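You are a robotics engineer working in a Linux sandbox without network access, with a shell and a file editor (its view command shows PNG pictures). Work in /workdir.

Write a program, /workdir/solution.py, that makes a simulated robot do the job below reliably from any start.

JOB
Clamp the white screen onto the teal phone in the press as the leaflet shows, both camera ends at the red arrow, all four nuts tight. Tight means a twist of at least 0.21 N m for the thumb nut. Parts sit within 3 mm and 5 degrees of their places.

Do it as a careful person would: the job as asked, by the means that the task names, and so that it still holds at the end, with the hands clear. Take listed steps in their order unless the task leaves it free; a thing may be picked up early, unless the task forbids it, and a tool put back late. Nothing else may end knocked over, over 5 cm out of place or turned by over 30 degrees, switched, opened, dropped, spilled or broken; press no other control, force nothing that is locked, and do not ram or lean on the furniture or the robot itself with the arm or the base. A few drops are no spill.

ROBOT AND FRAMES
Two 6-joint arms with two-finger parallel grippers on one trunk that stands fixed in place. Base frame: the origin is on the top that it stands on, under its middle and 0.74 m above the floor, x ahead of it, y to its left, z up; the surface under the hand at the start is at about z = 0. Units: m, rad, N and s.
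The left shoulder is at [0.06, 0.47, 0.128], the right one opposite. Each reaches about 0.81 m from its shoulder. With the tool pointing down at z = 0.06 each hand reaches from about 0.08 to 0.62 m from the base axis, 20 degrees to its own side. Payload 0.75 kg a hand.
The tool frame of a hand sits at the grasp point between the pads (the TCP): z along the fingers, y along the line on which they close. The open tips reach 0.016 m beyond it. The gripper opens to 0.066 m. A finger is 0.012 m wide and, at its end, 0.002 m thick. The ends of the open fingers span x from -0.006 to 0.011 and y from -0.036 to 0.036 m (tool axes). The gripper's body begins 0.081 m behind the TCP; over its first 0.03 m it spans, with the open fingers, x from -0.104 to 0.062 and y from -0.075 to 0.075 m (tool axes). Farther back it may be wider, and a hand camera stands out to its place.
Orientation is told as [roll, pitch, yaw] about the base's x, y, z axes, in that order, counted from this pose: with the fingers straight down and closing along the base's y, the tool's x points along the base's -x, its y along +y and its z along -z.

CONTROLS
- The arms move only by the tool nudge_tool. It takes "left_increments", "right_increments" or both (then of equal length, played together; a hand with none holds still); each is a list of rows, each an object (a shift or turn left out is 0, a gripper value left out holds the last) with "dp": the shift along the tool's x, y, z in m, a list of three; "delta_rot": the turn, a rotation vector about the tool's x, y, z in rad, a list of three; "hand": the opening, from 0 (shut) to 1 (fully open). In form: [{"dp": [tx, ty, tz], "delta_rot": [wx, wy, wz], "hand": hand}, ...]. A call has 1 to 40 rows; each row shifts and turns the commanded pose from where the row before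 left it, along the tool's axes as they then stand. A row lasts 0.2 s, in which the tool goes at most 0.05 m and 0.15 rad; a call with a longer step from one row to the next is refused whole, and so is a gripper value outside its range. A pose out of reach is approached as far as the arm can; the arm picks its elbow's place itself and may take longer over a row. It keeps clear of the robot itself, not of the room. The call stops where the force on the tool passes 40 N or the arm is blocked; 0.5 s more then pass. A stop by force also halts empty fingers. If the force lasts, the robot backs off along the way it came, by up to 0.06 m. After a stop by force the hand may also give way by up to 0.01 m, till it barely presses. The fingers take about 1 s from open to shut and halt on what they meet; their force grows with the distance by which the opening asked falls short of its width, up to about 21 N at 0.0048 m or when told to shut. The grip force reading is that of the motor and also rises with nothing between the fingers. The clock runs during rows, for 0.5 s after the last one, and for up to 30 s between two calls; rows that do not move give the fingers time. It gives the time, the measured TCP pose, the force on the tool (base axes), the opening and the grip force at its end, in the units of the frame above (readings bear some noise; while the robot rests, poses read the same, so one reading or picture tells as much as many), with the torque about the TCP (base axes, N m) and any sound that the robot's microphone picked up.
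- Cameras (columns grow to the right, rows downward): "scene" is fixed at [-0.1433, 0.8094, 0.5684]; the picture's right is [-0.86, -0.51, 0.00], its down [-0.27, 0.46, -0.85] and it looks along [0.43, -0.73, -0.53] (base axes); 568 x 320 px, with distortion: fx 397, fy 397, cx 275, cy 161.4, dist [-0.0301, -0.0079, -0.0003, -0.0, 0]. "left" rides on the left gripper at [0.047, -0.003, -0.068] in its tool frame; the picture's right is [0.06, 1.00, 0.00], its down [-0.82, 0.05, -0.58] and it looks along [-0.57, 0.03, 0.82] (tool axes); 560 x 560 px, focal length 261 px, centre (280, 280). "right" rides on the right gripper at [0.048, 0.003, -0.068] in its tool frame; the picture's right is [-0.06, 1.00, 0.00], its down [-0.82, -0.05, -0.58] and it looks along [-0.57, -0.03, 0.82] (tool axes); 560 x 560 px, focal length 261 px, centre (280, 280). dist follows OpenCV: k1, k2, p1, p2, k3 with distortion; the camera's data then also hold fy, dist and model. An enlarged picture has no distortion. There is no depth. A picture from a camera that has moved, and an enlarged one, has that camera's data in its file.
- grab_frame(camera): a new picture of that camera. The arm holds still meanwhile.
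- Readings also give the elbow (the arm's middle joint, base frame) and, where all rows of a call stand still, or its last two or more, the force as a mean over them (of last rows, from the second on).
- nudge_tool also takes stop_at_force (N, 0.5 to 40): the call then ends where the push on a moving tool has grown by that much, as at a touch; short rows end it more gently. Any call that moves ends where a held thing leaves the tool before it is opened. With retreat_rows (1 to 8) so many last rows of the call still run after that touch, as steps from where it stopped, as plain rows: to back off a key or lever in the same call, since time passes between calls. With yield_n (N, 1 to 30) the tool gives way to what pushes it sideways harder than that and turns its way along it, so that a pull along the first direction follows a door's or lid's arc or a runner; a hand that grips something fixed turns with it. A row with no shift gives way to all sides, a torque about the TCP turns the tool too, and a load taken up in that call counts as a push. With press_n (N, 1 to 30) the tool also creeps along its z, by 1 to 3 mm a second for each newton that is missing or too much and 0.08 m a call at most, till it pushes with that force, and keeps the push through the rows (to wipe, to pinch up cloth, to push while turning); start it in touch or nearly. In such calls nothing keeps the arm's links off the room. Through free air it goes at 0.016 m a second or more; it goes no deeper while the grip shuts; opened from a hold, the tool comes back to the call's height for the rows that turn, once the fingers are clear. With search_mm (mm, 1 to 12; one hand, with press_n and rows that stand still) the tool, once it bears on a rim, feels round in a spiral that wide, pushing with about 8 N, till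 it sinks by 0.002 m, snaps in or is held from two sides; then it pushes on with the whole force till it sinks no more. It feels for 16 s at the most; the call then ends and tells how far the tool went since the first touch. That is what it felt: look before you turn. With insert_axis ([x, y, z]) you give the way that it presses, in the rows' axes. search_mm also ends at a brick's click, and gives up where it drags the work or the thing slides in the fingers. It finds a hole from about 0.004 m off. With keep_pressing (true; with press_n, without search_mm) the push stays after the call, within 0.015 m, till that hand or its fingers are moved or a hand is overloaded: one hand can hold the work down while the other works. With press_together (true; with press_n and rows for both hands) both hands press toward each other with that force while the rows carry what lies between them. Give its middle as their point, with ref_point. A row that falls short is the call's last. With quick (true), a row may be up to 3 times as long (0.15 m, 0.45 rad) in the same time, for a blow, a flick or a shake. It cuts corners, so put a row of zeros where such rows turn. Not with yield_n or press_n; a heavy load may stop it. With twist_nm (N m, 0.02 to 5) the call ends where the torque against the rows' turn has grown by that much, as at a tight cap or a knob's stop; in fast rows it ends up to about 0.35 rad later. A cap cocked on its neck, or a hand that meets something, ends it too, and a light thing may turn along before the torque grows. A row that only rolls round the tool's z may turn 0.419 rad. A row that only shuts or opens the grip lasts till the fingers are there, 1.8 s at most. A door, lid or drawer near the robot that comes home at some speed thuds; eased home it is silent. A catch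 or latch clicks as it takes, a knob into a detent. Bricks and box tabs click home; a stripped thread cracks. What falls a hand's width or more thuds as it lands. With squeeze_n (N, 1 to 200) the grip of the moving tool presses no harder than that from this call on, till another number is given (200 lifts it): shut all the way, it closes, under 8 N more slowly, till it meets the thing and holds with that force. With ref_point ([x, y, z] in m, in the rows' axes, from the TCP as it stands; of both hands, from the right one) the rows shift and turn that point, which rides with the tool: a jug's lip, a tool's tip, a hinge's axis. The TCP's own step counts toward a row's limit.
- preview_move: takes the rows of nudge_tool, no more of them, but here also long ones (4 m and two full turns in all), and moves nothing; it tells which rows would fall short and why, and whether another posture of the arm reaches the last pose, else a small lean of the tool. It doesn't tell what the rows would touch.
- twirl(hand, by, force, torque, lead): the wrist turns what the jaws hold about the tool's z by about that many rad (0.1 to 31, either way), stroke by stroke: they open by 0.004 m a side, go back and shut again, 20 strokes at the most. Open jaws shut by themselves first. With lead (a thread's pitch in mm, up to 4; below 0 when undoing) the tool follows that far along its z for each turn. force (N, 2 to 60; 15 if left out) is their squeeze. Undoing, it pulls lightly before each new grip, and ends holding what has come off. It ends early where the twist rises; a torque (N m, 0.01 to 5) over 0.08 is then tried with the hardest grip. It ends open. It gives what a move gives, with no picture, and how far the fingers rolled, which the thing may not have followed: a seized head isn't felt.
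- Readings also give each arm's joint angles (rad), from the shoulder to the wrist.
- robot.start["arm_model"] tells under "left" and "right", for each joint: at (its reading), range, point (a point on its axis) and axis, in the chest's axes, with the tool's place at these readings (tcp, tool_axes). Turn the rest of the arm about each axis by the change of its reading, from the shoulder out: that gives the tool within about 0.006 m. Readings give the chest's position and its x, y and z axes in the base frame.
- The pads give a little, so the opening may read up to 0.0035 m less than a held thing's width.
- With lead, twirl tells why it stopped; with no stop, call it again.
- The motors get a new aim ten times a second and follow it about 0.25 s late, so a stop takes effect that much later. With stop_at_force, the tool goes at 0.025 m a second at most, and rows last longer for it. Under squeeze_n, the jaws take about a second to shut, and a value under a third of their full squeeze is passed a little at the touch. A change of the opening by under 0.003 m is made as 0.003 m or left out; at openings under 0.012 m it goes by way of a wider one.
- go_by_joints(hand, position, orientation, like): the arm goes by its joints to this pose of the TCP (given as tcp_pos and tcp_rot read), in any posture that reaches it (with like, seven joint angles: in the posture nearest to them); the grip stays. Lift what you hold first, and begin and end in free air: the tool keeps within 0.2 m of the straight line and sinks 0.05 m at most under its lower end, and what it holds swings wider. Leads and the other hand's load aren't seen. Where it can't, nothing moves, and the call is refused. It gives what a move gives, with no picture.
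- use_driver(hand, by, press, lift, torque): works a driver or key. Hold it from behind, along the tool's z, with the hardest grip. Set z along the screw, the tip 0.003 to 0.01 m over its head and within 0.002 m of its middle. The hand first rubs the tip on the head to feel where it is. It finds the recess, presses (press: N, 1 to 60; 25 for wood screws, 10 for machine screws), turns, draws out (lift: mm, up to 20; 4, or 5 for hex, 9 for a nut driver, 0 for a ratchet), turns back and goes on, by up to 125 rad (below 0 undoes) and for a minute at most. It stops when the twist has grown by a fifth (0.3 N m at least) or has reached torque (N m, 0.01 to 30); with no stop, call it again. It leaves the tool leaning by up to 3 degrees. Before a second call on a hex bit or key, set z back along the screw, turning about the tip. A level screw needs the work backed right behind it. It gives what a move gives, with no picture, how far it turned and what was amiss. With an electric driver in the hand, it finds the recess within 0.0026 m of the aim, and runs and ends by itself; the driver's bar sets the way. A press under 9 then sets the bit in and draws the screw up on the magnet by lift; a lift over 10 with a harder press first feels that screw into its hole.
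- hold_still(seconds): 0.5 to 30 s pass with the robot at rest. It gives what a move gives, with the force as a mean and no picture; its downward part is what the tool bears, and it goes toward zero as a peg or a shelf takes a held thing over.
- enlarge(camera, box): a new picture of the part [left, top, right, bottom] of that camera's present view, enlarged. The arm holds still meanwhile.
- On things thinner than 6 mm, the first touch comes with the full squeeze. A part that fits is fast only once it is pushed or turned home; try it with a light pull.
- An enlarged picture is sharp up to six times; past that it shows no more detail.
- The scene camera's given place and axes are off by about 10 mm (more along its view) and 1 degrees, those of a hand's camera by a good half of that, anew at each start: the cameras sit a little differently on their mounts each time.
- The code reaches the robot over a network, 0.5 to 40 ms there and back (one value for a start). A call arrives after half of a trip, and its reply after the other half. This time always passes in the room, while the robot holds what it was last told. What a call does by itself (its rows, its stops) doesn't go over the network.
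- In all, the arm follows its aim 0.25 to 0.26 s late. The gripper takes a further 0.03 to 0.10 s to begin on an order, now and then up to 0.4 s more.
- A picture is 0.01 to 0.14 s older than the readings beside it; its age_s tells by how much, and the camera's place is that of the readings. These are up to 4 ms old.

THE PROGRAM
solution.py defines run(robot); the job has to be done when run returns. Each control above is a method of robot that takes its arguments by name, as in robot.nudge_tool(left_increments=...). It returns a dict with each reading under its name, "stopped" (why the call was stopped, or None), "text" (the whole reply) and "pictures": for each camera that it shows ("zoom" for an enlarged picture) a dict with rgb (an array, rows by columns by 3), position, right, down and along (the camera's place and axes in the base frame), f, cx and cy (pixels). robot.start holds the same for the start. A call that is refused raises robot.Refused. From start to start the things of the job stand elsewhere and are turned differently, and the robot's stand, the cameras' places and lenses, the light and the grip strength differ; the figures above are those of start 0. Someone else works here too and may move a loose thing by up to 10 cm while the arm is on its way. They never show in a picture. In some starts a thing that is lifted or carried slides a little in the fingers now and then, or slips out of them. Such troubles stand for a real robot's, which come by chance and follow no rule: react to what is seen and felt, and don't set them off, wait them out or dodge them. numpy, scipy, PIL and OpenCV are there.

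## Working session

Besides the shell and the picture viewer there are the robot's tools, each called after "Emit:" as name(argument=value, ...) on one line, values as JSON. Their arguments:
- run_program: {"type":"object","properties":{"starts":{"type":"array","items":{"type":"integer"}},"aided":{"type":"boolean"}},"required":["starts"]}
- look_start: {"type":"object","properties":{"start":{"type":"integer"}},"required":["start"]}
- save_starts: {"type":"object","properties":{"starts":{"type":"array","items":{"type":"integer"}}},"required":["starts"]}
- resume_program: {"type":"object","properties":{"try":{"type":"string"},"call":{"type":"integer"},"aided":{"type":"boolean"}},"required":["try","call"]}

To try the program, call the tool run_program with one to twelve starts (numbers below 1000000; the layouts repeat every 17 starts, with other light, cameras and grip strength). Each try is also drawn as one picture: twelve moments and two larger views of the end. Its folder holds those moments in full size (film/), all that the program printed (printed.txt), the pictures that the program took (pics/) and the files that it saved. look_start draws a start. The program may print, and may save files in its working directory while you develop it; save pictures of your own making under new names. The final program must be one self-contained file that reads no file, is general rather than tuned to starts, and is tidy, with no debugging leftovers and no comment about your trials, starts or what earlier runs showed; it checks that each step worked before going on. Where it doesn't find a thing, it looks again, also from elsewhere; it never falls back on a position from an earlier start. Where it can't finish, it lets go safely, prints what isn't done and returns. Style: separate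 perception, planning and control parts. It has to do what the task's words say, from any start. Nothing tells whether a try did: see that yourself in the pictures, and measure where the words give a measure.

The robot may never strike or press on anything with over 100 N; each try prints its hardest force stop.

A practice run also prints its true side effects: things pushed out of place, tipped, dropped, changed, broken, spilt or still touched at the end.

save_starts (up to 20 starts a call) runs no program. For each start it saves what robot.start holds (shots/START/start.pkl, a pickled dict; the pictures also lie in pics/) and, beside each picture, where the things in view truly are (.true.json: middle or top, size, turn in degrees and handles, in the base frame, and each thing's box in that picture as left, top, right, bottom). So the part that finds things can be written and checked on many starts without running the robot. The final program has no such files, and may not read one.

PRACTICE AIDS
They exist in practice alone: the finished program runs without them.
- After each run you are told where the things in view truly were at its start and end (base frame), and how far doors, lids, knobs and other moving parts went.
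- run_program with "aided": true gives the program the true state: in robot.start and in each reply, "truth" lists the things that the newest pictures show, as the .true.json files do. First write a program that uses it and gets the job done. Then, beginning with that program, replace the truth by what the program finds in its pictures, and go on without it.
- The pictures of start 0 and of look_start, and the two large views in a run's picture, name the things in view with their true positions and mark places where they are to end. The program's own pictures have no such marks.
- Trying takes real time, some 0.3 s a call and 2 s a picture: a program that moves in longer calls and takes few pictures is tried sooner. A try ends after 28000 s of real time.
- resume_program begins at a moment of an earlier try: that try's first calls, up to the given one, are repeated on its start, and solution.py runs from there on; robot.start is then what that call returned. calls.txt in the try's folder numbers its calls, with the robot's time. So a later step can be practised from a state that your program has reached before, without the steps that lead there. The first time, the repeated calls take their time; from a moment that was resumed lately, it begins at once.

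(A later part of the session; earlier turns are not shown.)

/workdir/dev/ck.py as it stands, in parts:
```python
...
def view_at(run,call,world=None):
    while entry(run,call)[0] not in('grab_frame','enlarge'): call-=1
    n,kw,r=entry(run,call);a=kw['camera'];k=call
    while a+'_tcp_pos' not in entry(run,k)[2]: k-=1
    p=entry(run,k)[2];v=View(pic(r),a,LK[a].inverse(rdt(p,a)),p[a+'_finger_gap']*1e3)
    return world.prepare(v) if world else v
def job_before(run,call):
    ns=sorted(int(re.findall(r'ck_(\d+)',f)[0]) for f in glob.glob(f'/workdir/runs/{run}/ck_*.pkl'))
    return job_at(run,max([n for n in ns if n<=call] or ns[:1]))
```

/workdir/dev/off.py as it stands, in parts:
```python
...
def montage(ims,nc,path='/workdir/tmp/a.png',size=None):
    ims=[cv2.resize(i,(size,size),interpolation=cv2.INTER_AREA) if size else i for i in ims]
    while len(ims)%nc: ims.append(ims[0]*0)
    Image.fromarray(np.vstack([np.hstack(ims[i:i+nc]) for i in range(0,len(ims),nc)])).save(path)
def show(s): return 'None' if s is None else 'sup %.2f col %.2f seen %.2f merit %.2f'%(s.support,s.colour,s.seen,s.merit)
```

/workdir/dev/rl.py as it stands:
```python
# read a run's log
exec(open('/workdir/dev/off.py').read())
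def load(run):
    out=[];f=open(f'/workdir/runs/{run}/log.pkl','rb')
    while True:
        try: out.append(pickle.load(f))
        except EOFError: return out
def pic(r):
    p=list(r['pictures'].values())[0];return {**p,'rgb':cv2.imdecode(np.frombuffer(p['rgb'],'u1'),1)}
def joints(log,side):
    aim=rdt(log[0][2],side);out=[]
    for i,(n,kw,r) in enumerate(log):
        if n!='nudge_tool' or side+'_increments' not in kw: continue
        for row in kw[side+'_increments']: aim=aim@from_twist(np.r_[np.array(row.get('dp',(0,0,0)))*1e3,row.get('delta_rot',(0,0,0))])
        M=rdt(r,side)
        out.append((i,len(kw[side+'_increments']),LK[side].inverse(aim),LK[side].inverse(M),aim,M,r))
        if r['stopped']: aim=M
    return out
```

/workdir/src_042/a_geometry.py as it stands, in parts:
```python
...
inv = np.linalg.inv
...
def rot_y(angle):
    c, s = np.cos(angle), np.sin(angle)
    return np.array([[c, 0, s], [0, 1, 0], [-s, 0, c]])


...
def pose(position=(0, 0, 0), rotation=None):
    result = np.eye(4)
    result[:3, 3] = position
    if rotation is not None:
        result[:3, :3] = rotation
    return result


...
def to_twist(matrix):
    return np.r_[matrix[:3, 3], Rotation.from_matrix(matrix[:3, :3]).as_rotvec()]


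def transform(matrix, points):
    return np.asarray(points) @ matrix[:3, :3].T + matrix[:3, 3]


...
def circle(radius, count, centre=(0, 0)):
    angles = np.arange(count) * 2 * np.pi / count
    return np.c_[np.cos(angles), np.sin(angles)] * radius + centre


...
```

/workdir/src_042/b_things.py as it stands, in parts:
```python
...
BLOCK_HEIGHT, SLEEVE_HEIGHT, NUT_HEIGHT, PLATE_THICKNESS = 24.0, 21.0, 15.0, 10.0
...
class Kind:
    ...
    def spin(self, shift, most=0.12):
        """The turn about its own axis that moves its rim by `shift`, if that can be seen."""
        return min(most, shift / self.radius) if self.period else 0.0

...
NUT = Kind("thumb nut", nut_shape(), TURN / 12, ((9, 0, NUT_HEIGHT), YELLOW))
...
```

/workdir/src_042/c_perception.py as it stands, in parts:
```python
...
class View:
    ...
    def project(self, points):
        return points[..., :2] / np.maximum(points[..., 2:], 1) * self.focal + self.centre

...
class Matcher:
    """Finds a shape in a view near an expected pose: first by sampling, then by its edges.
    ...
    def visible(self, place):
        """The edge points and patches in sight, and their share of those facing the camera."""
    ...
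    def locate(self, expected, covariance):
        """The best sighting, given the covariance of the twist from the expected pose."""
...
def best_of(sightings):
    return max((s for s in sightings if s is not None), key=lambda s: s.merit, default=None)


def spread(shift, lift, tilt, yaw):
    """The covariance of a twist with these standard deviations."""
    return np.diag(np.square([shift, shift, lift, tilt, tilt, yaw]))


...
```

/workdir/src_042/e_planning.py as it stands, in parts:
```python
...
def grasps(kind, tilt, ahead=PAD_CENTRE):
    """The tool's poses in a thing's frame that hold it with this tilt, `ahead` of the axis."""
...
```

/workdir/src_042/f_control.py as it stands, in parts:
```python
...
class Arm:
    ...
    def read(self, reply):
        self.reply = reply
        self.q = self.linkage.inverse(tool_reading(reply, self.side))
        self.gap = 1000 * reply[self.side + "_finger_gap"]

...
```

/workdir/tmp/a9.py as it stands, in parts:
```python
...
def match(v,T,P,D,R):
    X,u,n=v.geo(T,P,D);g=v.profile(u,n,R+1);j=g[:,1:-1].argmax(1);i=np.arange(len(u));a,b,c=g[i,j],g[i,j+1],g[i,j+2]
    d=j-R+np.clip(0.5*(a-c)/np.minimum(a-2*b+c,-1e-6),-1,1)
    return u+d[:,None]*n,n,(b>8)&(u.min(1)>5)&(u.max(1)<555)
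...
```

```bash
cd /workdir; sed -n 331,740p src/g_job.py
```

```text
        tool = footed(part.kind, self.calibration.press() @ seat, inv(part.hold))
        if self.planner.clearance(tool, self.arm.gap) < -1.0:
            raise Trouble(f"as the {part.kind.name} is held, the fingers do not fit into the press")
        if part.kind is NUT and (norm(part.hold[:2, 3]) > 2.8 or tilt_of(part.hold) < np.pi - 0.06):
            raise Trouble("the nut sits askew in the fingers")

    def line_up(self, seat):
        """Brings the carried part close over its seat; returns the tool's pose with it seated."""
        arm, part = self.arm, self.world.carried()
        kind, grip = part.kind, GRIPS[part.kind]
        press, entry = self.calibration.press(), max(grip.entry, -grip.tips)
        aside = pose((-15 if kind is NUT else 0, 0, 0))
        self.check_fit(seat)
        over = raised(press @ seat @ inv(part.hold), rise_over(kind, seat))
        self.travel(arm.joints(over @ aside))
        note("arrived", error(arm.tool(), raised(press @ seat @ inv(part.hold), rise_over(kind, seat)) @ aside), "bend", arm.q[2] - 0.196)
        self.check_hold()
        if kind is NUT:
            press = self.stud_from_here(seat)
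        elif kind is not PLATE:
            arm.glide(raised(self.press_from_here() @ seat @ inv(part.hold), entry + 11))
            press = self.press_from_here()
            self.check_hold()
        self.check_fit(seat)
        target = press @ seat @ inv(part.hold)
        note("ready", error(arm.tool(), target), part.hold[:3, 3])
        arm.approach(raised(target, entry + 4), 1.0)
        note("above", error(arm.tool(), target))
        return target

    def lay_in(self, seat):
        """Lowers a flat part between the blocks until the fingertips meet what lies under it."""
        arm, target = self.arm, self.line_up(seat)
        arm.glide(raised(target, max(seat[2, 3] - tips_of(target), 0) + 0.5), 4.0, touching=True)
        note("down", error(arm.tool(), target))

    def slide_in(self, seat):
        """Lowers a block into its pocket, or a sleeve or the plate onto the studs."""
        arm, kind = self.arm, self.world.carried().kind
        entry = GRIPS[kind].entry

        def height():
            return (arm.tool() - target)[2, 3]
        for _ in range(3):
            target = self.line_up(seat)
            arm.glide(raised(target, entry - 9), 3.0, touching=True)
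            note("try", error(arm.tool(), target))
            if height() < entry - 2.5 or arm.feel_in(3, 6):
                note("in", error(arm.tool(), target))
                if height() > 1.5:
                    arm.glide(raised(target, -1), 4.0, touching=True)
                note("down", error(arm.tool(), target))
                if height() > 1.8 and kind is PLATE:
                    arm.feel_in(3, 6)
                    note("felt", error(arm.tool(), target))
                return
            arm.lift(entry + 14 - height())
        raise Trouble(f"the {kind.name} does not go into its seat")

    def fit(self, seat):
        """Puts the carried part into its seat, and sees to it that it lies there."""
        part = self.world.carried()
        (self.lay_in if part.kind in FLATS else self.slide_in)(seat)
        self.release()
        part.seat, self.unchecked = seat, part
        self.calibration.loosen_press(0.5, 0.004)
        self.arm.lift(rise_over(part.kind, seat))

    def inspections(self, part):
        """Yields a fitted part's pose in its seat's frame, as one view after another has it."""
        world, kind = self.world, part.kind
        here = [] if kind is PLATE else [self.look()]
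        for view in itertools.islice(itertools.chain(here, self.views_of_press()), 4):
            press = self.calibration.press() if kind is PLATE else world.sight_press(view)
            if press is None:
                self.calibration.loosen_press(3, 0.03)
                continue
            seat = press @ part.seat
            sighting = world.sight(view, kind, [seat], spread(1, 1, 0.015, kind.spin(1)), [part])
            if sighting is None or sighting.support < 0.8:
                heights = np.linspace(0, GRIPS[kind].entry, 3)
                sighting = best_of([sighting, world.sight(
                    view, kind, [raised(seat, height) for height in heights],
                    spread(2.5, 2.5, min(0.15, 5 / kind.radius), kind.spin(3)), [part])])
            note("RESULT", kind.name, show(sighting), sighting and error(sighting.place, seat))
            if sighting:
                yield inv(seat) @ sighting.place

    def settle(self, part):
        """Pushes a fitted part home where it stands proud; one that is out of its seat is loose."""
        kind, grip = part.kind, GRIPS[part.kind]
        top = PLATE_THICKNESS if kind is PLATE else kind.height
        spots = np.c_[grip.pushes, np.full(len(grip.pushes), top)]
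        for pushes_left in reversed(range({SLEEVE: 1, PLATE: 3}.get(kind, 4))):
            offset = None
            for offset in itertools.islice(self.inspections(part), 2):
                proud = (transform(offset, spots) - spots)[:, 2]
                astray = norm(offset[:2, 3]) > 2.8 or kind.period and abs(yaw_of(offset)) > 0.08
                if not astray and proud.max() < (7 if kind is SLEEVE else 2.2):
                    self.unchecked = None
                    return
            if offset is None:
                self.world.parts.remove(part)
                break
            place = self.world.place_of(part) @ offset
            if astray or not pushes_left or kind is PLATE and proud.min() > grip.entry - 4:
                part.place, part.seat = settled(kind, place), None
                break
            self.push(transform(place, spots[proud.argmax()]), proud.max(), part)
        self.unchecked = None
        raise Trouble(f"the {kind.name} is not in its seat")

    def push(self, point, depth, part):
        """Pushes a point of a part down with the shut fingertips."""
        choice = self.planner.push(point, [part])
        if choice is None:
            return
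        arm, tool = self.use(choice[0]), choice[1]
        note("PUSH", point, depth)
        self.travel(arm.joints(raised(tool, 45)), 0)
        arm.glide(raised(tool, 5))
        with suppress(Stopped):
            arm.glide(raised(tool, -depth - (10 if part.kind is PLATE else 6)), 3.0, touching=True)
        note("pushed", error(arm.tool(), tool))
        arm.glide(raised(tool, 45))
        arm.set_gap(WIDE_OPEN)

    # ---- The nuts ---------------------------------------------------------------------

    def start_nut(self, seat):
        """Sets the carried nut on its stud and turns it until the thread holds it."""
        arm, nut, press = self.arm, self.world.carried(), self.calibration.press()
        turning = self.planner.turning(arm.side, raised(press @ seat, GRIPS[NUT].entry))
        if turning is None:
            raise Trouble("the hand has no room to turn the nut")
        tool, low, high = turning
        wound_back = tool @ level_pose(0, 0, 0, low)
        seat = level_pose(*seat[:3, 3], yaw_of(inv(press) @ wound_back @ nut.hold))
        for _ in range(3):
            target = self.line_up(seat)
            arm.glide(raised(target, GRIPS[NUT].entry - 5), 3.0, touching=True)
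            note("down", error(arm.tool(), target))
            if (arm.tool() - target)[2, 3] > GRIPS[NUT].entry + 5:
                raise Trouble("something is in the nut's way")
            nut.seat = raised(seat, GRIPS[NUT].entry)
            arm.roll(high - arm.q[5])
            arm.glide(raised(arm.tool(), 5), 3.0, touching=True)
            self.check_hold()
            offset = (arm.tool() @ nut.hold - press @ seat)[:3, 3]
            note("started", offset, truth("nut", arm.tool()[:3, 3]))
            if offset[2] < GRIPS[NUT].entry + 0.3 and norm(offset[:2]) < 6:
                nut.place = levelled(arm.tool() @ nut.hold)
                return self.release()
            nut.seat = None
            arm.lift(12)
        raise Trouble("the nut does not take the thread")

    def straddle(self, nut, stroke):
        """Sets the open fingers round a nut on its stud, with room for a stroke if there is any.

        A snug nut is taken with the middle of the pads, any other on the hand's axis. Returns
        the angle by which the hand can then turn.
        """
        arm, world = self.arm, self.world
        arm.set_gap(NUT_OPEN)
        turning = self.planner.turning(arm.side, world.place_of(nut))
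        if turning is None:
            raise Trouble("the hand has no room to turn the nut")
        _, low, high = turning
        start = max(low, min(arm.q[5], high - stroke))
        astray = (nut.place - arm.tool())[:3, 3] * (1, 1, 0)
        if norm(astray) > 4:
            arm.glide(shifted(arm.tool(), astray), 4.0)
        arm.roll(start - arm.q[5])
        setback, sag = pose((-PAD_CENTRE, 0, 1) if nut in self.snug else (0, 0, 0)), 0.0
        for _ in range(4):
            if not any(world.sight_nut(self.look(points), nut)
                       for points in (transform(nut.place, NUT.outline), None)):
                raise Trouble("the nut is not to be seen on its stud")
            target = min((nut.place @ grasp @ setback for grasp in grasps(NUT, 0, 0)),
                         key=lambda tool: abs(arm.joints(tool)[5] - start - 0.1))
            miss = (arm.tool() - target)[:3, 3]
            note("nut", "z %.2f" % nut.place[2, 3], miss, truth("nut", nut.place[:3, 3]))
            if norm(miss[:2]) < 1.5 and -1.8 < miss[2] < 2.0:
                break
            arm.glide(raised(target, sag), 4.0)
            arm.relax()
            below = (target - arm.tool())[2, 3]
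            sag = min(sag + 0.7 * below, 4) if miss[2] < 0 < below else 0
        arm.roll(arm.joints(target)[5] - arm.q[5])
        return high - arm.q[5]

    def tighten(self, room):
        """Turns the gripped nut on in steps until it is tight or the pads slip on it.

        Returns the highest twist that lasted over two steps.
        """
        arm = self.arm
        end, step, narrowest, twists, most = arm.q[5] + room, 0.04, arm.gap, [0.0], 0.0
        while arm.q[5] < end and most < TIGHT_AIM and SLIPPING < arm.gap < narrowest + 0.75:
            arm.roll(step, PITCH)
            if not self.grips(NUT):
                raise Trouble("the nut has slipped from the fingers")
            twists.append(arm.twist())
            most, narrowest = max(most, np.mean(twists[-2:])), min(narrowest, arm.gap)
            step = 0.035 if twists[-1] > SNUG else min(1.5 * step, 0.13)
            if most > SNUG:
                end = min(end, arm.q[5] + (1.0 if most < TIGHT else 0.25))
            note("twist %.2f idle 0 q6 %.3f gap %.1f" % (twists[-1], arm.q[5], arm.gap), truth("nut", arm.tool()[:3, 3]))
        return most

    def fasten(self, nut):
        """Spins a started nut down with a light grip, and tightens it with the hardest."""
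        arm = self.arm

        def free_turn():
            return 0 if nut in self.snug else max(nut.seat[2, 3] - NUT_SEAT - 0.6, 0) / PITCH * TURN
        for _ in range(20):
            room = self.straddle(nut, 2.0 if nut in self.snug else free_turn() + 3.5)
            spinning = free_turn() > 1
            arm.set_gap(0, squeeze_n=11 if spinning else 200)
            if not self.grips(NUT):
                raise Trouble("the fingers did not close on the nut")
            if spinning:
                with suppress(Stopped):
                    arm.roll(min(room, free_turn()), PITCH, twist_nm=0.1)
                continue
            twist = self.tighten(room)
            arm.relax()
            note("TWIST", twist)
            if twist > SNUG:
                self.snug.add(nut)
            if twist >= TIGHT:
                self.tight.add(nut)
                arm.set_gap(NUT_OPEN)
                arm.lift(25)
                return self.check_press()
        raise Trouble("the nut does not get tight")

    def go_to_nut(self, nut):
        """Brings an open hand down round a nut on its stud."""
        for _ in range(2):
            place = self.world.place_of(nut)
            side = self.planner.turner(place)
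            if side is None:
                raise Trouble("no arm has room to turn the nut")
            arm = self.use(side)
            tool, low, high = self.planner.turning(side, place)
            tool = tool @ level_pose(0, 0, 0, max(low, min(0, high - 3.5)))
            self.travel(arm.joints(raised(tool, 25)), NUT_OPEN + 6)
            if self.world.sight_nut(self.look(transform(place, NUT.outline)), nut):
                arm.glide(shifted(tool, (nut.place - place)[:3, 3]), 6.0)
                return arm.relax()
            self.check_press()
        self.world.parts.remove(nut)
        raise Trouble("a nut is missing from its stud")

    # ---- The order of work ------------------------------------------------------------

    def let_go(self):
        """Sets down what the working hand carries, if it can, and lifts the open hand clear."""
        arm, world, part = self.arm, self.world, self.world.carried()
        if part:
            with suppress(Trouble):
                arm.set_gap(0)
        for _ in range(3):
            if world.carried() and part.seat is None and arm.gap > 3:
                with suppress(Trouble):
                    place = arm.tool() @ part.hold
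                    arm.lift(max(rise_over(part.kind, np.eye(4)) + 15 - place[2, 3], 5), 6.0)
                    goal = self.planner.resting_place(arm.side, part, arm.tool())
                    if goal is not None:
                        return self.put_down(goal)
        if world.carried():
            part.place, part.hold, arm.load = arm.tool() @ part.hold, None, 0.0
            if part.seat is None and arm.gap < 3:
                world.parts.remove(part)
        with suppress(Trouble):
            arm.relax()
            arm.set_gap(arm.gap + 8)
            arm.lift(max(130 - arm.tool()[2, 3], 10))

    def recover(self, trouble):
        note("TROUBLE", trouble)
        print(f"Trying again: {trouble}.")
        self.let_go()

    def fit_one(self, kind, seats):
        """Brings one thing of a kind to one of these seats, or a step nearer to that."""
        plan = self.planner.fitting(self.world.loose(kind), seats)
        if plan is None:
            self.world.forget(kind)
            raise Trouble(f"no arm can bring a {kind.name} to its seat")
        note("PLAN", kind.name, plan.side, "cost %.2f" % plan.cost, "tilt %.0f" % np.degrees(np.pi - tilt_of(plan.grasp)), "seat" if plan.seat is not None else "table", plan.goal[:2, 3])
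        self.planner.failures.append((plan.side, plan.part.place @ plan.grasp))
        self.use(plan.side)
        if (kind is PLATE and plan.seat is not None
                and not overlaps(kind, plan.part.place, plan.goal)):
            # The carried plate will hide the press, so that is measured beforehand.
            self.travel(self.arm.joints(raised(plan.goal @ plan.grasp, 45)), WIDE_OPEN)
            self.calibration.loosen_press(2, 0.01)
            if self.world.sight_press(self.look()) is None:
                self.check_press()
        if self.take(plan):
            if plan.seat is None:
                self.put_down(plan.goal)
            elif kind is NUT:
                self.start_nut(plan.seat)
                self.fasten(plan.part)
            else:
                self.fit(plan.seat)
            self.planner.failures.pop()
            checkpoint(self)

    def advance(self, kind):
        """Does the next thing that the parts of a kind need."""
        world = self.world
        if self.unchecked:
            self.settle(self.unchecked)
            checkpoint(self)
        elif world.missing(kind):
            self.search(kind)
        elif kind is NUT:
            self.advance_nuts()
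        else:
            self.fit_one(kind, world.free_seats(kind))

    def done(self, kind):
        if kind is NUT:
            return len(self.tight) == 4
        return not self.unchecked and not self.world.free_seats(kind)

    def advance_nuts(self):
        """Does the next thing that the nuts need."""
        world, press = self.world, self.calibration.press()
        slack = [nut for nut in world.fitted(NUT) if nut not in self.tight]
        seats = [seat for seat in world.free_seats(NUT) if self.planner.turner(press @ seat)]
        if slack:
            self.go_to_nut(slack[0])
            self.fasten(slack[0])
        elif seats:
            self.fit_one(NUT, seats)
        else:
            raise Trouble("a stud is out of both arms' reach")

    def complete(self, kind):
        """Works on the parts of a kind until they are done, recovering from what goes wrong."""
        misses = 0
        for _ in range(16 + 7 * len(seats_of(kind))):
            if self.done(kind):
                return
            fitted = len(self.world.fitted()) + len(self.tight) - bool(self.unchecked)
            try:
                self.advance(kind)
            except Trouble as trouble:
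                misses += 1
                if misses == 8:
                    raise
                self.recover(trouble)
                if misses % 2 == 0:
                    with suppress(Trouble):
                        self.check_press()
                if misses == 4:
                    self.world.forget(kind)
            if len(self.world.fitted()) + len(self.tight) - bool(self.unchecked) > fitted:
                misses = 0
        if not self.done(kind):
            raise Trouble("the work does not get on")

    def work(self):
        if not self.world.has_press:  # DEV
            self.survey()
            checkpoint(self)
        if not self.world.fitted():  # DEV
            self.draw_in_press()
        for kind in LEAFLET_ORDER:
            self.complete(kind)
        self.tight.clear()  # Each nut may have eased the others, so all are gone over again.
        self.complete(NUT)
        for side in self.arms:
            self.park(side)
        note("DONE")

    def give_up(self):
        """Lets go, takes the hands clear as far as that can be done, and tells what is left."""
        self.let_go()
        for side in self.arms:
            with suppress(Trouble):
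                self.park(side)
        for kind in LEAFLET_ORDER:
            if self.world.free_seats(kind):
                print(f"Not done: {len(self.world.free_seats(kind))} x {kind.name} not fitted.")
        if self.unchecked:
            print(f"Not done: the last {self.unchecked.kind.name} is not checked in its seat.")
        if not self.done(NUT):
            print(f"Not done: {4 - len(self.tight)} of the 4 nuts not found tight.")


def run(robot):
    job = Job(robot)
    try:
        job.work()
    except Exception as trouble:
        print(f"Giving up: {trouble}.")
        job.give_up()
    else:
        print("Done: the press is loaded and all four nuts are tight.")
```

```bash
cd /workdir; cat dev/ck.py dev/hooks.py dev/ed.py tmp/o.sh tmp/v.py tmp/verdict.py; cat dev/final.py
```

```text
exec(open('/workdir/dev/rl.py').read())
exec(open('/workdir/dev/hooks.py').read())
def job_at(run,n): return load_job(open(f'/workdir/runs/{run}/ck_{n}.pkl','rb').read(),None)
import re
_logs={}
def offset(run):
    m=re.findall(r'_RESUME = \((\d+)',open(f'/workdir/runs/{run}/solution.py').read());return int(m[0]) if m else 0
def entry(run,call):
    if run not in _logs: _logs.clear();_logs[run]=load(run),offset(run)
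    log,off=_logs[run];return log[min(call-off,len(log)-1)]
def view_at(run,call,world=None):
    while entry(run,call)[0] not in('grab_frame','enlarge'): call-=1
    n,kw,r=entry(run,call);a=kw['camera'];k=call
    while a+'_tcp_pos' not in entry(run,k)[2]: k-=1
    p=entry(run,k)[2];v=View(pic(r),a,LK[a].inverse(rdt(p,a)),p[a+'_finger_gap']*1e3)
    return world.prepare(v) if world else v
def job_before(run,call):
    ns=sorted(int(re.findall(r'ck_(\d+)',f)[0]) for f in glob.glob(f'/workdir/runs/{run}/ck_*.pkl'))
    return job_at(run,max([n for n in ns if n<=call] or ns[:1]))


# ---- development hooks ----
import time, pickle, io, os, sys, traceback, base64, zlib
np.set_printoptions(precision=2, suppress=True, linewidth=200)
_LOG = []
_STATE = {"calls": 0, "time": 0.0, "out": None}


def note(*args):
    print("[%d %.0fs]" % (_STATE["calls"], _STATE["time"]), *[round(float(a), 2) if isinstance(a, float) else a for a in args], file=_STATE["out"] or sys.stdout, flush=True)


def show(s):
    return 'None' if s is None else 'sup %.2f col %.2f seen %.2f' % (s.support, s.colour, s.seen)


def error(a, b):
    return np.r_[(a - b)[:3, 3], np.degrees(Rotation.from_matrix(a[:3, :3] @ b[:3, :3].T).as_rotvec())]


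class _Pickler(pickle.Pickler):
    def persistent_id(self, obj):
        if isinstance(obj, Kind):
            return obj.name
        if isinstance(obj, _Recorder):
            return "robot"
        if isinstance(obj, type) and obj in (Job, Arm, World, Planner, Calibration, Linkage, Part, Transfer):
            return "class " + obj.__name__
        if isinstance(obj, np.ndarray) and obj.ndim == 3 and obj.dtype == np.uint8:
            return "rgb %d" % obj.shape[0]


def dump_job(job):
    f = io.BytesIO()
    _Pickler(f, 2).dump(job)
    return f.getvalue()


def load_job(data, robot):
    class U(pickle.Unpickler):
        def persistent_load(self, name):
            if name == "robot":
                return robot
            if name.startswith("class "):
                return globals()[name[6:]]
            if name.startswith("rgb "):
                return np.zeros((int(name[4:]),) * 2 + (3,), np.uint8)
            return [k for k in list(globals().values()) if isinstance(k, Kind) and k.name == name][0]
    job = U(io.BytesIO(data)).load()
    job.world.fixtures = dict(job.world.fixtures)
    return job


def checkpoint(job):
    if _STATE["out"]:
        open("ck_%d.pkl" % _STATE["calls"], "wb").write(dump_job(job))
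    note("checkpoint")


def _slim(r):
    r = dict(r)
    r["pictures"] = {k: {**p, "rgb": cv2.imencode(".png", p["rgb"])[1].tobytes()} for k, p in (r.get("pictures") or {}).items()}
    return r


class _Recorder:
    def __init__(self, robot):
        self._robot, self.start, self.Refused = robot, robot.start, robot.Refused
        self._file = open("log.pkl", "wb")
        pickle.dump(("start", {}, _slim(robot.start)), self._file)

    def __getattr__(self, name):
        def call(**kw):
            _STATE["calls"] += 1
            r = getattr(self._robot, name)(**kw)
            _STATE["time"] = r.get("time", _STATE["time"])
            if r.get("truth"):
                _STATE["truth"] = r["truth"]
            pickle.dump((name, kw, _slim(r)), self._file)
            self._file.flush()
            odd = [l for l in r["text"].split("\n") if any(w in l for w in ("sound", "reach", "left the")) and "stopped in" not in l]
            if odd or r["stopped"]:
                note("ODD", name, r["stopped"], odd)
            return r
        return call


_RESUME = None


def _main(job):
    job.work()


def run(robot):
    _STATE["out"] = open("out.txt", "w")
    robot = _Recorder(robot)
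    began = time.time()
    try:
        if _RESUME:
            _STATE["calls"] = _RESUME[0]
            job = load_job(zlib.decompress(base64.b64decode(_RESUME[1])), robot)
        else:
            job = Job(robot)
        _main(job)
    except Exception:
        note(traceback.format_exc())
        print(traceback.format_exc().strip().split("\n")[-1])
    note("end; real %.0f s, cpu %.0f s" % (time.time() - began, time.process_time()))


def truth(name, near=None):
    T = [t for t in _STATE.get("truth", []) if name in t["name"]]
    if near is not None:
        T.sort(key=lambda t: norm(np.array(t["centre"]) * 1e3 - near))
    return [(np.array(t["centre"]) * 1e3, t["yaw"], t["tilt"], t["foot_top_z"]) for t in T[:1]]


def brief(r):
    return [l for l in r["text"].split("\n") if not l.startswith(("left", "right_tcp", "right_joint", "right_elbow", "right_wrist", "right_f", "right_g", "chest", "time"))]
Arm.load = 0.0
Job.unchecked = None
def sub(path, old, new, n=1):
    s=open(path).read(); assert s.count(old)>=1,(path,old); open(path,'w').write(s.replace(old,new,n))
def between(path,a,b,new):
    s=open(path).read(); i=s.index(a); j=s.index(b,i); open(path,'w').write(s[:i]+new+s[j:])
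A,B,P,W,L,C,J=['/workdir/src/'+n+'.py' for n in ('a_geometry','b_things','c_perception','d_world','e_planning','f_control','g_job')]
#!/bin/bash
# o.sh RUN first last [grep]
grep -v "ODD nudge_tool None" /workdir/runs/$1/out.txt | awk -F'[][ ]' -v a=$2 -v b=$3 '$2>=a && $2<=b' | grep -E "${4:-.}" | sed 's/array//g;s/  */ /g;s/(the readings.*//;s/; the commanded.*//' | cut -c1-140
# v.py RUN ncols size idx...   (idx = call number as in out.txt; shows the last picture at or before it)
exec(open('/workdir/dev/rl.py').read())
import re
run=sys.argv[1];log=load(run);off=int(re.findall(r'\[(\d+) ',open(f'/workdir/runs/{run}/out.txt').readline())[0]) if '_RESUME = (' in open(f'/workdir/runs/{run}/solution.py').read() else 0
if off: off=int(re.findall(r'_RESUME = \((\d+)',open(f'/workdir/runs/{run}/solution.py').read())[0])
S=int(sys.argv[3]);ims=[]
for a in sys.argv[4:]:
    i=min(int(a)-off,len(log)-1)
    while not log[i][2]['pictures']: i-=1
    im=cv2.resize(np.ascontiguousarray(pic(log[i][2])['rgb'][::-1,::-1]),(S,S),interpolation=cv2.INTER_AREA);im=(255*(im/255)**.8).astype('u1')
    cv2.putText(im,str(i+off),(5,25),0,0.8,(255,0,0),2);ims.append(im)
montage(ims,int(sys.argv[2]))
# verdict.py RUN...: last truth of all job parts relative to the press
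exec(open('/workdir/dev/rl.py').read())
import sys
for run in sys.argv[1:]:
    log=load(run);best=None
    for i,(n,kw,r) in enumerate(log):
        T=r.get('truth')
        if T and any('base' in t['name'] for t in T) and any('screen' in t['name'] and 'white' in t['name'] for t in T): best=(i,T)
    i,T=best;b=[t for t in T if 'base' in t['name']][0];P=level_pose(*np.array(b['centre'][:2])*1e3,0,np.radians(b['yaw']))
    out=[]
    for t in T:
        c=transform(inv(P),np.array(t['centre'])*1e3)
        if abs(c[0])<105 and abs(c[1])<65 and 'base' not in t['name']:
            out.append('%s(%.0f,%.0f,%.0f|%d,%d)'%(t['name'].split()[-1][:5],*c,(t['yaw']-b['yaw']+180)%360-180,t['tilt']))
    print(run,i,'of',len(log),' '.join(out))
# writes the stripped program to the given path
import glob,sys,ast,re
lines=''.join(open(f).read() for f in sorted(glob.glob('/workdir/src/*.py'))).split('\n')
out=[];dedent=None
for l in lines:
    ind=len(l)-len(l.lstrip())
    if dedent is not None and (ind<=dedent or not l.strip()): dedent=None
    if l.strip().startswith(('note(','checkpoint(')): continue
    if l.endswith('# DEV'):
        if l.split('#')[0].rstrip().endswith(':'): dedent=ind
        continue
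    out.append(l[4:] if dedent is not None else l)
text='\n'.join(out)
tree=ast.parse(text)
open(sys.argv[1],'w').write(text)
names=[n.id for n in ast.walk(tree) if isinstance(n,ast.Name) and isinstance(n.ctx,ast.Load)]+[n.attr for n in ast.walk(tree) if isinstance(n,ast.Attribute) and isinstance(n.ctx,ast.Load)]
for n in ast.walk(tree):
    if isinstance(n,(ast.FunctionDef,ast.ClassDef)) and n.name not in names and not n.name.startswith('__') and n.name!='run': print('unused def',n.name)
    if isinstance(n,ast.FunctionDef):
        loads={m.id for m in ast.walk(n) if isinstance(m,ast.Name) and isinstance(m.ctx,ast.Load)}
        stores={m.id for m in ast.walk(n) if isinstance(m,ast.Name) and isinstance(m.ctx,ast.Store)}|{a.arg for a in n.args.args}
        if stores-loads-{'_','self'}: print('unused in',n.name,stores-loads-{'_','self'})
for n in tree.body:
    if isinstance(n,ast.Assign):
        for m in ast.walk(n.targets[0]):
            if isinstance(m,ast.Name) and m.id not in names: print('unused global',m.id)
print(len(out),'lines; over 100:',sum(len(l)>100 for l in out),'; over 105:',sum(len(l)>105 for l in out))
assert not re.search(r'\b(note|checkpoint|truth|show|error)\(',text)
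g={};exec(text,g)
```

```bash
cd /workdir; tmp/o.sh 042_start38 690 800 | cut -c1-220 | head -90; ls runs/042_start38 | head -40
```

```text
[691 1028s] search thumb nut [380. -80.]
[694 1031s] search thumb nut [220. -80.]
[694 1031s] NEW thumb nut [284.07 -87.86 0. ]
[696 1032s] PLAN thumb nut right cost 0.02 tilt 0 seat [ 346.85 -117.53]
[699 1037s] change [ 0.3 -0.12 0. ] [0. 0. 0.66]
[702 1040s] change [0.74 0.13 0.37] [-0. -0. 0.07]
[704 1043s] take thumb nut at [ 280.79 -396.83 0.37] err [ 0.85 -1.33 0.67 0.19 -0.34 0.15]
[708 1047s] hold [-0.81 0.08 -0.38 -0.36 -0.09 -1. ] gap 25.9 
[712 1054s] INJECTED thumb nut 0.52 [ 342.49 -264.99 86.97] in press frame [231.9 -68.47 86.97]
[712 1054s] TROUBLE injected drop
[719 1063s] search thumb nut [ 343.15 -262.04]
[719 1063s] NEW thumb nut [ 315.49 -283.96 0. ]
[721 1065s] DOUBT thumb nut None
[721 1065s] FOUND sup 0.80 col 0.96 seen 1.00 (([ 315.15, -285.16, -1.36]), ([-0.61, 0.08, 0.79]))
[724 1073s] search thumb nut [ 380. -240.]
[727 1076s] search thumb nut [ 220. -240.]
[727 1076s] NEW thumb nut [ 224.44 -222.86 0. ]
[729 1078s] PLAN thumb nut right cost 0.73 tilt 0 seat [ 346.85 -117.53]
[734 1088s] DOUBT thumb nut sup 0.77 col 1.00 seen 1.00
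[734 1088s] FOUND sup 0.75 col 1.00 seen 1.00 (([ 314.65, -285.19, -0. ]), ([-0.61, 0.04, 0.79]))
[734 1088s] change [-0.68 -0.68 0.96] [-1.14 -2.2 -0.27]
[737 1097s] DOUBT thumb nut sup 0.82 col 1.00 seen 1.00
[737 1097s] FOUND sup 0.82 col 1.00 seen 1.00 (([ 314.49, -285.18, -0.11]), ([-0.6 , 0.08, 0.8 ]))
[737 1097s] change [-1. -0.32 0.8 ] [ 0.59 -0.5 -0.21]
[740 1108s] take thumb nut at [ 312.79 -289.39 4.69] err [-0.84 -0.69 -0.44 0.17 0.14 -0.18]
[744 1113s] hold [-0.1 0.02 -0.59 0.25 0.65 1.5 ] gap 25.7 
[746 1126s] arrived [ 0.7 -0.15 5.2 0.2 -0.67 0.09] bend 1.35
[748 1127s] hold [ 0.01 0.02 0.03 -0.18 0.06 0.24] gap 25.7 
[752 1129s] stud [-1.04 -0.49 -0.37 0.09 -0.08 -0.05] True
[752 1129s] ready [-12. -2.67 31.86 0.22 -0.9 -0.36] [ 1.65 0.04 18.14]
[756 1134s] above [-0.54 -0.72 10.74 -0.01 0.07 -0.25]
[757 1135s] down [ 0.13 -0.47 2.42 -0.24 0.13 -0.07]
[761 1141s] hold [-0.12 0.03 -0.07 0.21 0.83 6.25] gap 25.0 
[761 1141s] started [-0.82 -1.1 2.82] [(([283., -91., 8.]), 99.0, 0, [0.0, 0.015])]
[769 1150s] nut z 43.98 [ 0.01 -1.46 7.11] [(([283., -91., 8.]), 99.0, 0, [0.0, 0.015])]
[773 1153s] nut z 44.30 [-1.39 -1.08 1.98] [(([283., -91., 8.]), 99.0, 0, [0.0, 0.015])]
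[777 1156s] nut z 44.42 [0.33 1.29 1.65] [(([283., -91., 8.]), 99.0, 0, [0.0, 0.015])]
[780 1160s] twist 0.07 idle 0 q6 -2.463 gap 26.9 [(([283., -91., 8.]), 99.0, 0, [0.0, 0.015])]
[781 1160s] twist -0.01 idle 0 q6 -2.397 gap 26.9 [(([283., -91., 8.]), 99.0, 0, [0.0, 0.015])]
[782 1161s] twist 0.09 idle 0 q6 -2.318 gap 26.9 [(([283., -91., 8.]), 99.0, 0, [0.0, 0.015])]
[783 1162s] twist 0.02 idle 0 q6 -2.184 gap 26.9 [(([283., -91., 8.]), 99.0, 0, [0.0, 0.015])]
[784 1163s] twist 0.05 idle 0 q6 -2.048 gap 26.9 [(([283., -91., 8.]), 99.0, 0, [0.0, 0.015])]
[785 1164s] twist 0.03 idle 0 q6 -1.922 gap 26.9 [(([283., -91., 8.]), 99.0, 0, [0.0, 0.015])]
[786 1165s] twist 0.06 idle 0 q6 -1.795 gap 26.9 [(([283., -91., 8.]), 99.0, 0, [0.0, 0.015])]
[787 1166s] twist 0.02 idle 0 q6 -1.657 gap 26.9 [(([283., -91., 8.]), 99.0, 0, [0.0, 0.015])]
[788 1167s] twist 0.01 idle 0 q6 -1.532 gap 26.9 [(([283., -91., 8.]), 99.0, 0, [0.0, 0.015])]
[789 1168s] twist -0.02 idle 0 q6 -1.398 gap 26.9 [(([283., -91., 8.]), 99.0, 0, [0.0, 0.015])]
[790 1169s] twist 0.01 idle 0 q6 -1.267 gap 26.9 [(([283., -91., 8.]), 99.0, 0, [0.0, 0.015])]
[791 1170s] twist 0.01 idle 0 q6 -1.140 gap 26.9 [(([283., -91., 8.]), 99.0, 0, [0.0, 0.015])]
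[792 1171s] twist -0.01 idle 0 q6 -1.008 gap 26.9 [(([283., -91., 8.]), 99.0, 0, [0.0, 0.015])]
[793 1172s] twist -0.03 idle 0 q6 -0.879 gap 26.9 [(([283., -91., 8.]), 99.0, 0, [0.0, 0.015])]
[794 1173s] twist 0.02 idle 0 q6 -0.748 gap 26.9 [(([283., -91., 8.]), 99.0, 0, [0.0, 0.015])]
[795 1174s] twist -0.00 idle 0 q6 -0.616 gap 26.9 [(([283., -91., 8.]), 99.0, 0, [0.0, 0.015])]
[796 1174s] twist 0.01 idle 0 q6 -0.491 gap 26.9 [(([283., -91., 8.]), 99.0, 0, [0.0, 0.015])]
[797 1175s] twist 0.02 idle 0 q6 -0.362 gap 26.9 [(([283., -91., 8.]), 99.0, 0, [0.0, 0.015])]
[798 1176s] twist -0.02 idle 0 q6 -0.227 gap 26.9 [(([283., -91., 8.]), 99.0, 0, [0.0, 0.015])]
[799 1177s] twist 0.02 idle 0 q6 -0.104 gap 26.9 [(([283., -91., 8.]), 99.0, 0, [0.0, 0.015])]
[800 1178s] twist -0.01 idle 0 q6 0.027 gap 26.9 [(([283., -91., 8.]), 99.0, 0, [0.0, 0.015])]
calls.txt
ck_121.pkl
ck_123.pkl
ck_165.pkl
ck_167.pkl
ck_216.pkl
ck_238.pkl
ck_267.pkl
ck_269.pkl
ck_300.pkl
ck_302.pkl
ck_330.pkl
ck_343.pkl
ck_373.pkl
ck_375.pkl
ck_410.pkl
ck_438.pkl
ck_440.pkl
ck_4603.pkl
ck_4623.pkl
ck_467.pkl
ck_469.pkl
ck_4757.pkl
ck_4779.pkl
ck_4900.pkl
ck_498.pkl
ck_500.pkl
ck_535.pkl
ck_537.pkl
ck_60.pkl
ck_601.pkl
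ck_603.pkl
ck_623.pkl
ck_654.pkl
ck_656.pkl
ck_682.pkl
ck_685.pkl
film
film.png
log.pkl
```

```bash
cd /workdir; python tmp/v.py 042_start38 3 500 721 734 737 744 761 769
```

```text
(no output)
```

View /workdir/tmp/a.png

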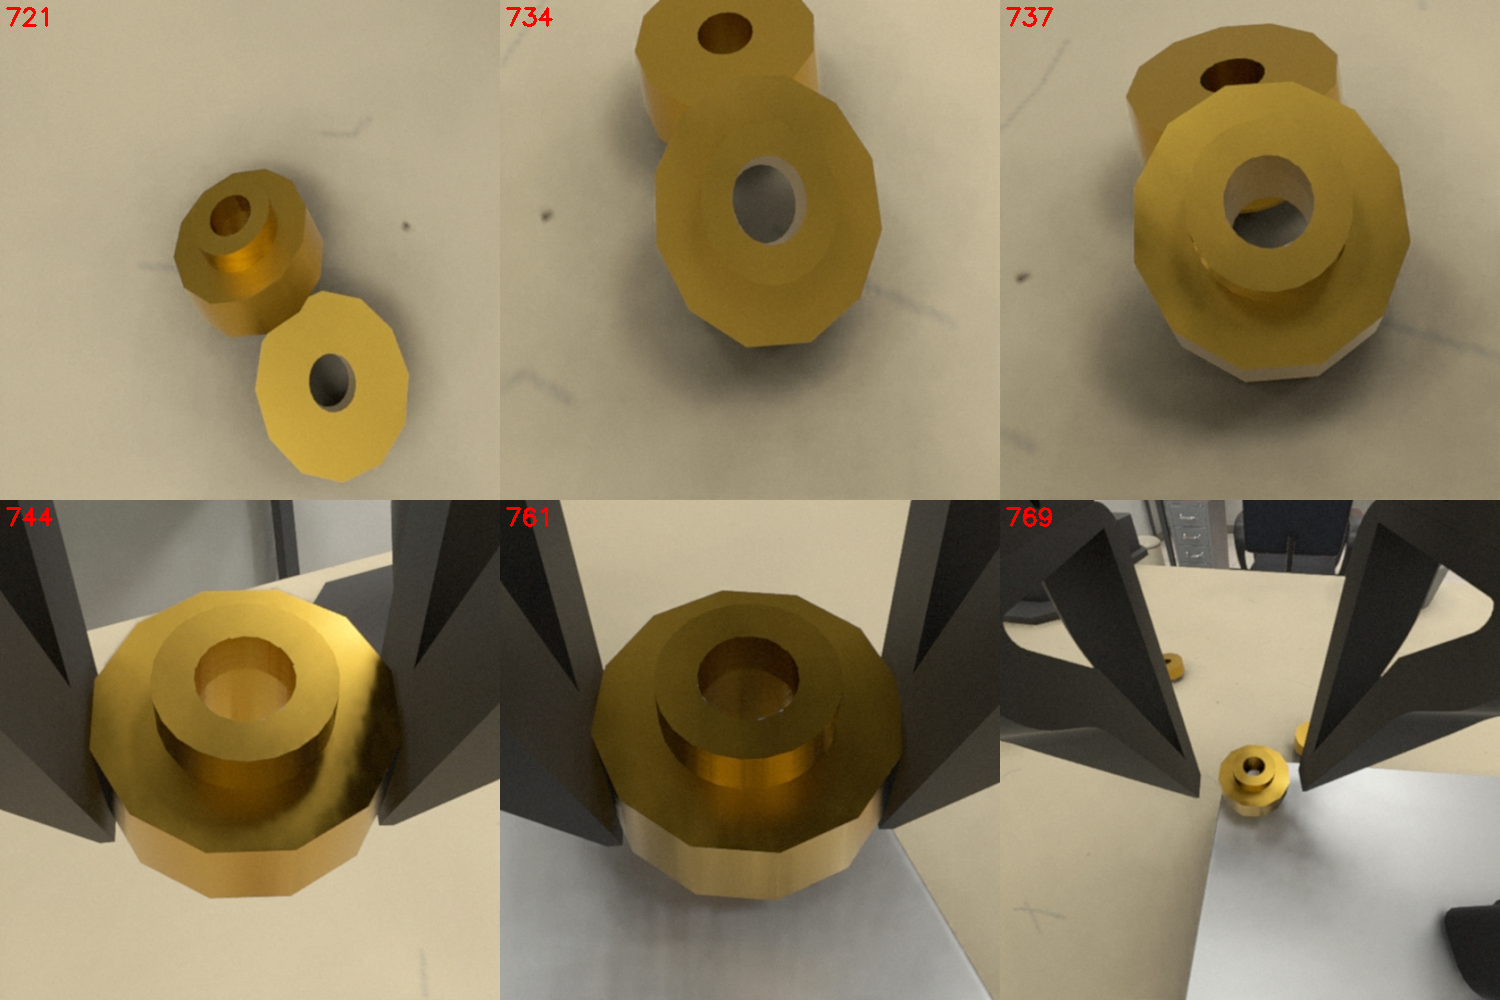

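```bash
cd /workdir; cat dev/rl.py; cat > tmp/f1.py <<'E'
exec(open('/workdir/dev/ck.py').read())
import sys
FL=pose((0,0,NUT_HEIGHT+4.93),rot_y(np.pi))
def test(run):
    lines=open(f'/workdir/runs/{run}/out.txt').read().split('\n')
    kind=None;out=[]
    for l in lines:
        m=re.match(r'\[(\d+) \d+s\] (take|hold) (.*)',l)
        if not m: continue
        if m[2]=='take': kind='nut' in m[3];first=True;continue
        if kind and first:
            first=False
            call=int(m[1]);job=job_before(run,call);v=view_at(run,call,job.world)
            mount=job.calibration.mount(v.side);mt=Matcher(v,NUT.shape)
            best=None
            hold=inv(next(grasps(NUT,0,1.2)))
            a=best_of(mt.locate(inv(mount)@hold,c) for c in (spread(1.5, 1.5, 0.025, NUT.spin(2)), spread(4, 5, 0.12, NUT.spin(4))))
            if a is None: continue
            b=mt.locate(a.place@FL,spread(1,1,0.03,0.05))
            out.append('%d up %.2f/%.2f flip %.2f/%.2f'%(call,a.support,a.merit,b.support if b else 0,b.merit if b else 0))
    return run+' '+' | '.join(out)
from multiprocessing import Pool
for r in Pool(4).imap(test,sys.argv[1:]): print(r)
E
nproc; python tmp/f1.py 042_start38 042_start36 042_start42 040_start23 040_start25 040_start26 040_start28 040_start31 040_start50 039_start18 039_start19 039_start20
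```

```text
# read a run's log
exec(open('/workdir/dev/off.py').read())
def load(run):
    out=[];f=open(f'/workdir/runs/{run}/log.pkl','rb')
    while True:
        try: out.append(pickle.load(f))
        except EOFError: return out
def pic(r):
    p=list(r['pictures'].values())[0];return {**p,'rgb':cv2.imdecode(np.frombuffer(p['rgb'],'u1'),1)}
def joints(log,side):
    aim=rdt(log[0][2],side);out=[]
    for i,(n,kw,r) in enumerate(log):
        if n!='nudge_tool' or side+'_increments' not in kw: continue
        for row in kw[side+'_increments']: aim=aim@from_twist(np.r_[np.array(row.get('dp',(0,0,0)))*1e3,row.get('delta_rot',(0,0,0))])
        M=rdt(r,side)
        out.append((i,len(kw[side+'_increments']),LK[side].inverse(aim),LK[side].inverse(M),aim,M,r))
        if r['stopped']: aim=M
    return out
2
042_start38 708 up 0.91/1.34 flip 0.56/1.00 | 744 up 0.83/1.22 flip 0.70/1.09 | 4486 up 0.89/1.32 flip 0.51/0.96 | 4615 up 0.92/1.34 flip 0.50/0.96 | 4638 up 1.00/1.43 flip 0.65/1.08 | 4771 up 0.99/1.40 flip 0.57/1.00 | 4794 up 0.98/1.39 flip 0.55/1.00
042_start36 798 up 0.97/1.41 flip 0.56/1.03 | 970 up 0.98/1.41 flip 0.61/1.07 | 1110 up 0.91/1.34 flip 0.53/1.00 | 1157 up 0.75/1.13 flip 0.62/1.09 | 1180 up 0.36/0.82 flip 0.32/0.80 | 1201 up 0.99/1.41 flip 0.56/0.99 | 1235 up 0.42/0.86 flip 0.35/0.83 | 1255 up 0.99/1.40 flip 0.55/1.01 | 1277 up 0.99/1.40 flip 0.54/1.00 | 1411 up 0.99/1.42 flip 0.58/1.02 | 1461 up 0.41/0.83 flip 0.21/0.67 | 1486 up 0.26/0.73 flip 0.21/0.70 | 1507 up 0.98/1.37 flip 0.53/0.96
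042_start42 656 up 0.97/1.37 flip 0.54/0.97 | 782 up 0.99/1.41 flip 0.57/1.04 | 909 up 0.92/1.34 flip 0.52/0.99 | 936 up 0.96/1.39 flip 0.56/1.03 | 959 up 0.96/1.42 flip 0.58/1.05 | 984 up 0.91/1.33 flip 0.55/0.98
040_start23 633 up 0.52/0.97 flip 0.50/0.98 | 656 up 0.33/0.77 flip 0.29/0.78 | 677 up 0.96/1.41 flip 0.58/1.05 | 787 up 1.00/1.45 flip 0.59/1.07 | 897 up 0.97/1.41 flip 0.55/1.01 | 919 up 1.00/1.41 flip 0.57/1.00 | 1051 up 0.97/1.42 flip 0.57/1.04 | 1073 up 1.00/1.42 flip 0.58/1.01
040_start25 577 up 1.00/1.41 flip 0.56/1.01 | 695 up 1.00/1.41 flip 0.56/1.01 | 830 up 0.89/1.28 flip 0.49/0.95 | 850 up 0.97/1.40 flip 0.59/1.02 | 956 up 1.00/1.43 flip 0.59/1.05 | 979 up 0.99/1.42 flip 0.57/1.04
040_start26 540 up 1.00/1.41 flip 0.55/0.97 | 672 up 0.98/1.39 flip 0.54/0.99 | 810 up 1.00/1.42 flip 0.57/1.00 | 933 up 1.00/1.40 flip 0.54/0.97
040_start28 549 up 0.99/1.39 flip 0.57/0.97 | 667 up 0.99/1.39 flip 0.58/0.98 | 780 up 0.99/1.40 flip 0.53/0.99 | 828 up 1.00/1.42 flip 0.56/1.03 | 980 up 0.99/1.38 flip 0.56/0.96 | 1002 up 0.95/1.40 flip 0.57/1.04
040_start31 540 up 0.99/1.43 flip 0.57/1.04 | 579 up 0.96/1.43 flip 0.62/1.10 | 689 up 0.96/1.40 flip 0.57/1.03 | 820 up 0.99/1.44 flip 0.60/1.07 | 961 up 0.99/1.38 flip 0.59/1.01 | 984 up 0.97/1.37 flip 0.54/0.97
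040_start50 559 up 1.00/1.40 flip 0.54/0.97 | 708 up 0.96/1.37 flip 0.56/0.99 | 774 up 0.99/1.41 flip 0.58/1.01 | 898 up 1.00/1.44 flip 0.56/0.99 | 1054 up 0.96/1.41 flip 0.57/1.05 | 1076 up 0.98/1.39 flip 0.52/0.98
039_start18 533 up 0.97/1.38 flip 0.58/1.01 | 668 up 0.96/1.43 flip 0.62/1.10 | 790 up 1.00/1.42 flip 0.55/1.01 | 906 up 0.96/1.37 flip 0.56/0.99 | 929 up 0.99/1.40 flip 0.57/1.00
039_start19 774 up 0.99/1.42 flip 0.58/1.02 | 893 up 0.99/1.43 flip 0.58/1.05 | 1012 up 1.00/1.41 flip 0.56/0.99 | 1033 up 1.00/1.42 flip 0.58/1.05 | 1196 up 0.99/1.41 flip 0.56/1.02 | 1217 up 1.00/1.41 flip 0.54/1.00
039_start20 606 up 1.00/1.43 flip 0.57/1.03 | 726 up 0.98/1.39 flip 0.54/0.99 | 840 up 1.00/1.41 flip 0.55/1.01 | 946 up 0.99/1.42 flip 0.60/1.07
```

```bash
cd /workdir; cat dev/off.py | head -60; cat > tmp/f2.py <<'E'
exec(open('/workdir/dev/ck.py').read())
FL=pose((0,0,NUT_HEIGHT+4.93),rot_y(np.pi))
run='042_start38';ims=[]
def over(v,mt,s):
    im=v.rgb.copy()
    e,_,_=mt.visible(s.place)
    for p in v.project(transform(s.place,e[:,:3])): cv2.circle(im,tuple(int(round(x)) for x in p),2,(255,0,0),-1)
    return np.ascontiguousarray(im[::-1,::-1])
for call in (744,761):
    job=job_before(run,call);v=view_at(run,call,job.world)
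    mount=job.calibration.mount(v.side);mt=Matcher(v,NUT.shape)
    hold=inv(next(grasps(NUT,0,1.2)))
    a=best_of(mt.locate(inv(mount)@hold,c) for c in (spread(1.5, 1.5, 0.025, NUT.spin(2)), spread(4, 5, 0.12, NUT.spin(4))))
    b=mt.locate(a.place@FL,spread(1,1,0.03,0.05))
    c=mt.locate(a.place@FL,spread(2,3,0.08,0.12))
    for s in (a,b,c):
        print(show(s),to_twist(mount@s.place));ims.append(over(v,mt,s))
montage(ims,3)
E
python tmp/f2.py
```

```text
# offline helpers
import pickle,sys,glob
from PIL import Image
for f in sorted(glob.glob('/workdir/src/*.py')): exec(compile(open(f).read(),f,'exec'))
np.set_printoptions(precision=2,suppress=True,linewidth=170)
LK={'left':Linkage((60,470,128)),'right':Linkage((60,-470,128))}
def rdt(r,a): return pose(np.array(r[a+'_tcp_pos'])*1e3,Rotation.from_euler('xyz',r[a+'_tcp_rot']).as_matrix()@FINGERS_DOWN)
def campose(p):
    u,_,v=np.linalg.svd(np.c_[p['right'],p['down'],p['along']]);return pose(np.array(p['position'])*1e3,u@v)
def mkview(l): a=l['arm'];return View(l['pic'],a,LK[a].inverse(rdt(l['r'],a)),l['r'][a+'_finger_gap']*1e3)
PAL=np.array([(128,0,128),(190,170,120),(255,255,255),(70,90,120),(0,0,0),(0,0,255),(0,220,255),(0,130,110),(255,0,0),(255,220,0),(60,60,60)],np.uint8)
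def draw(v,items,S=1,labels=False,screens=()):
    im=cv2.resize(PAL[v.labels] if labels else v.rgb,None,fx=S,fy=S,interpolation=cv2.INTER_CUBIC)
    for sh,T in items:
        e,p,_=Matcher(v,sh,screens).visible(T)
        for pts,c in((e[:,:3],(0,255,0)),(sh.patches[p],(255,0,255))):
            for u in v.project(transform(T,pts)): cv2.circle(im,tuple((((u+.5)*S-.5)*8).astype(int)),7,c,-1,cv2.LINE_AA,3)
    return np.ascontiguousarray(im[::-1,::-1])
def montage(ims,nc,path='/workdir/tmp/a.png',size=None):
    ims=[cv2.resize(i,(size,size),interpolation=cv2.INTER_AREA) if size else i for i in ims]
    while len(ims)%nc: ims.append(ims[0]*0)
    Image.fromarray(np.vstack([np.hstack(ims[i:i+nc]) for i in range(0,len(ims),nc)])).save(path)
def show(s): return 'None' if s is None else 'sup %.2f col %.2f seen %.2f merit %.2f'%(s.support,s.colour,s.seen,s.merit)
sup 0.83 col 0.91 seen 0.73 [ 1.65  0.01 18.1   0.45 -3.1  -0.  ]
sup 0.70 col 0.86 seen 0.78 [ 1.45  0.   -1.86  0.    0.01  0.29]
sup 0.70 col 0.86 seen 0.78 [ 1.45  0.   -1.86  0.    0.01  0.29]
sup 0.83 col 0.91 seen 0.72 [ 1.54  0.07 18.06  0.62 -3.05 -0.  ]
sup 0.71 col 0.85 seen 0.77 [ 1.03  0.02 -1.87  0.    0.03  0.4 ]
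sup 0.70 col 0.86 seen 0.78 [ 1.03  0.01 -1.87  0.    0.03  0.4 ]
```

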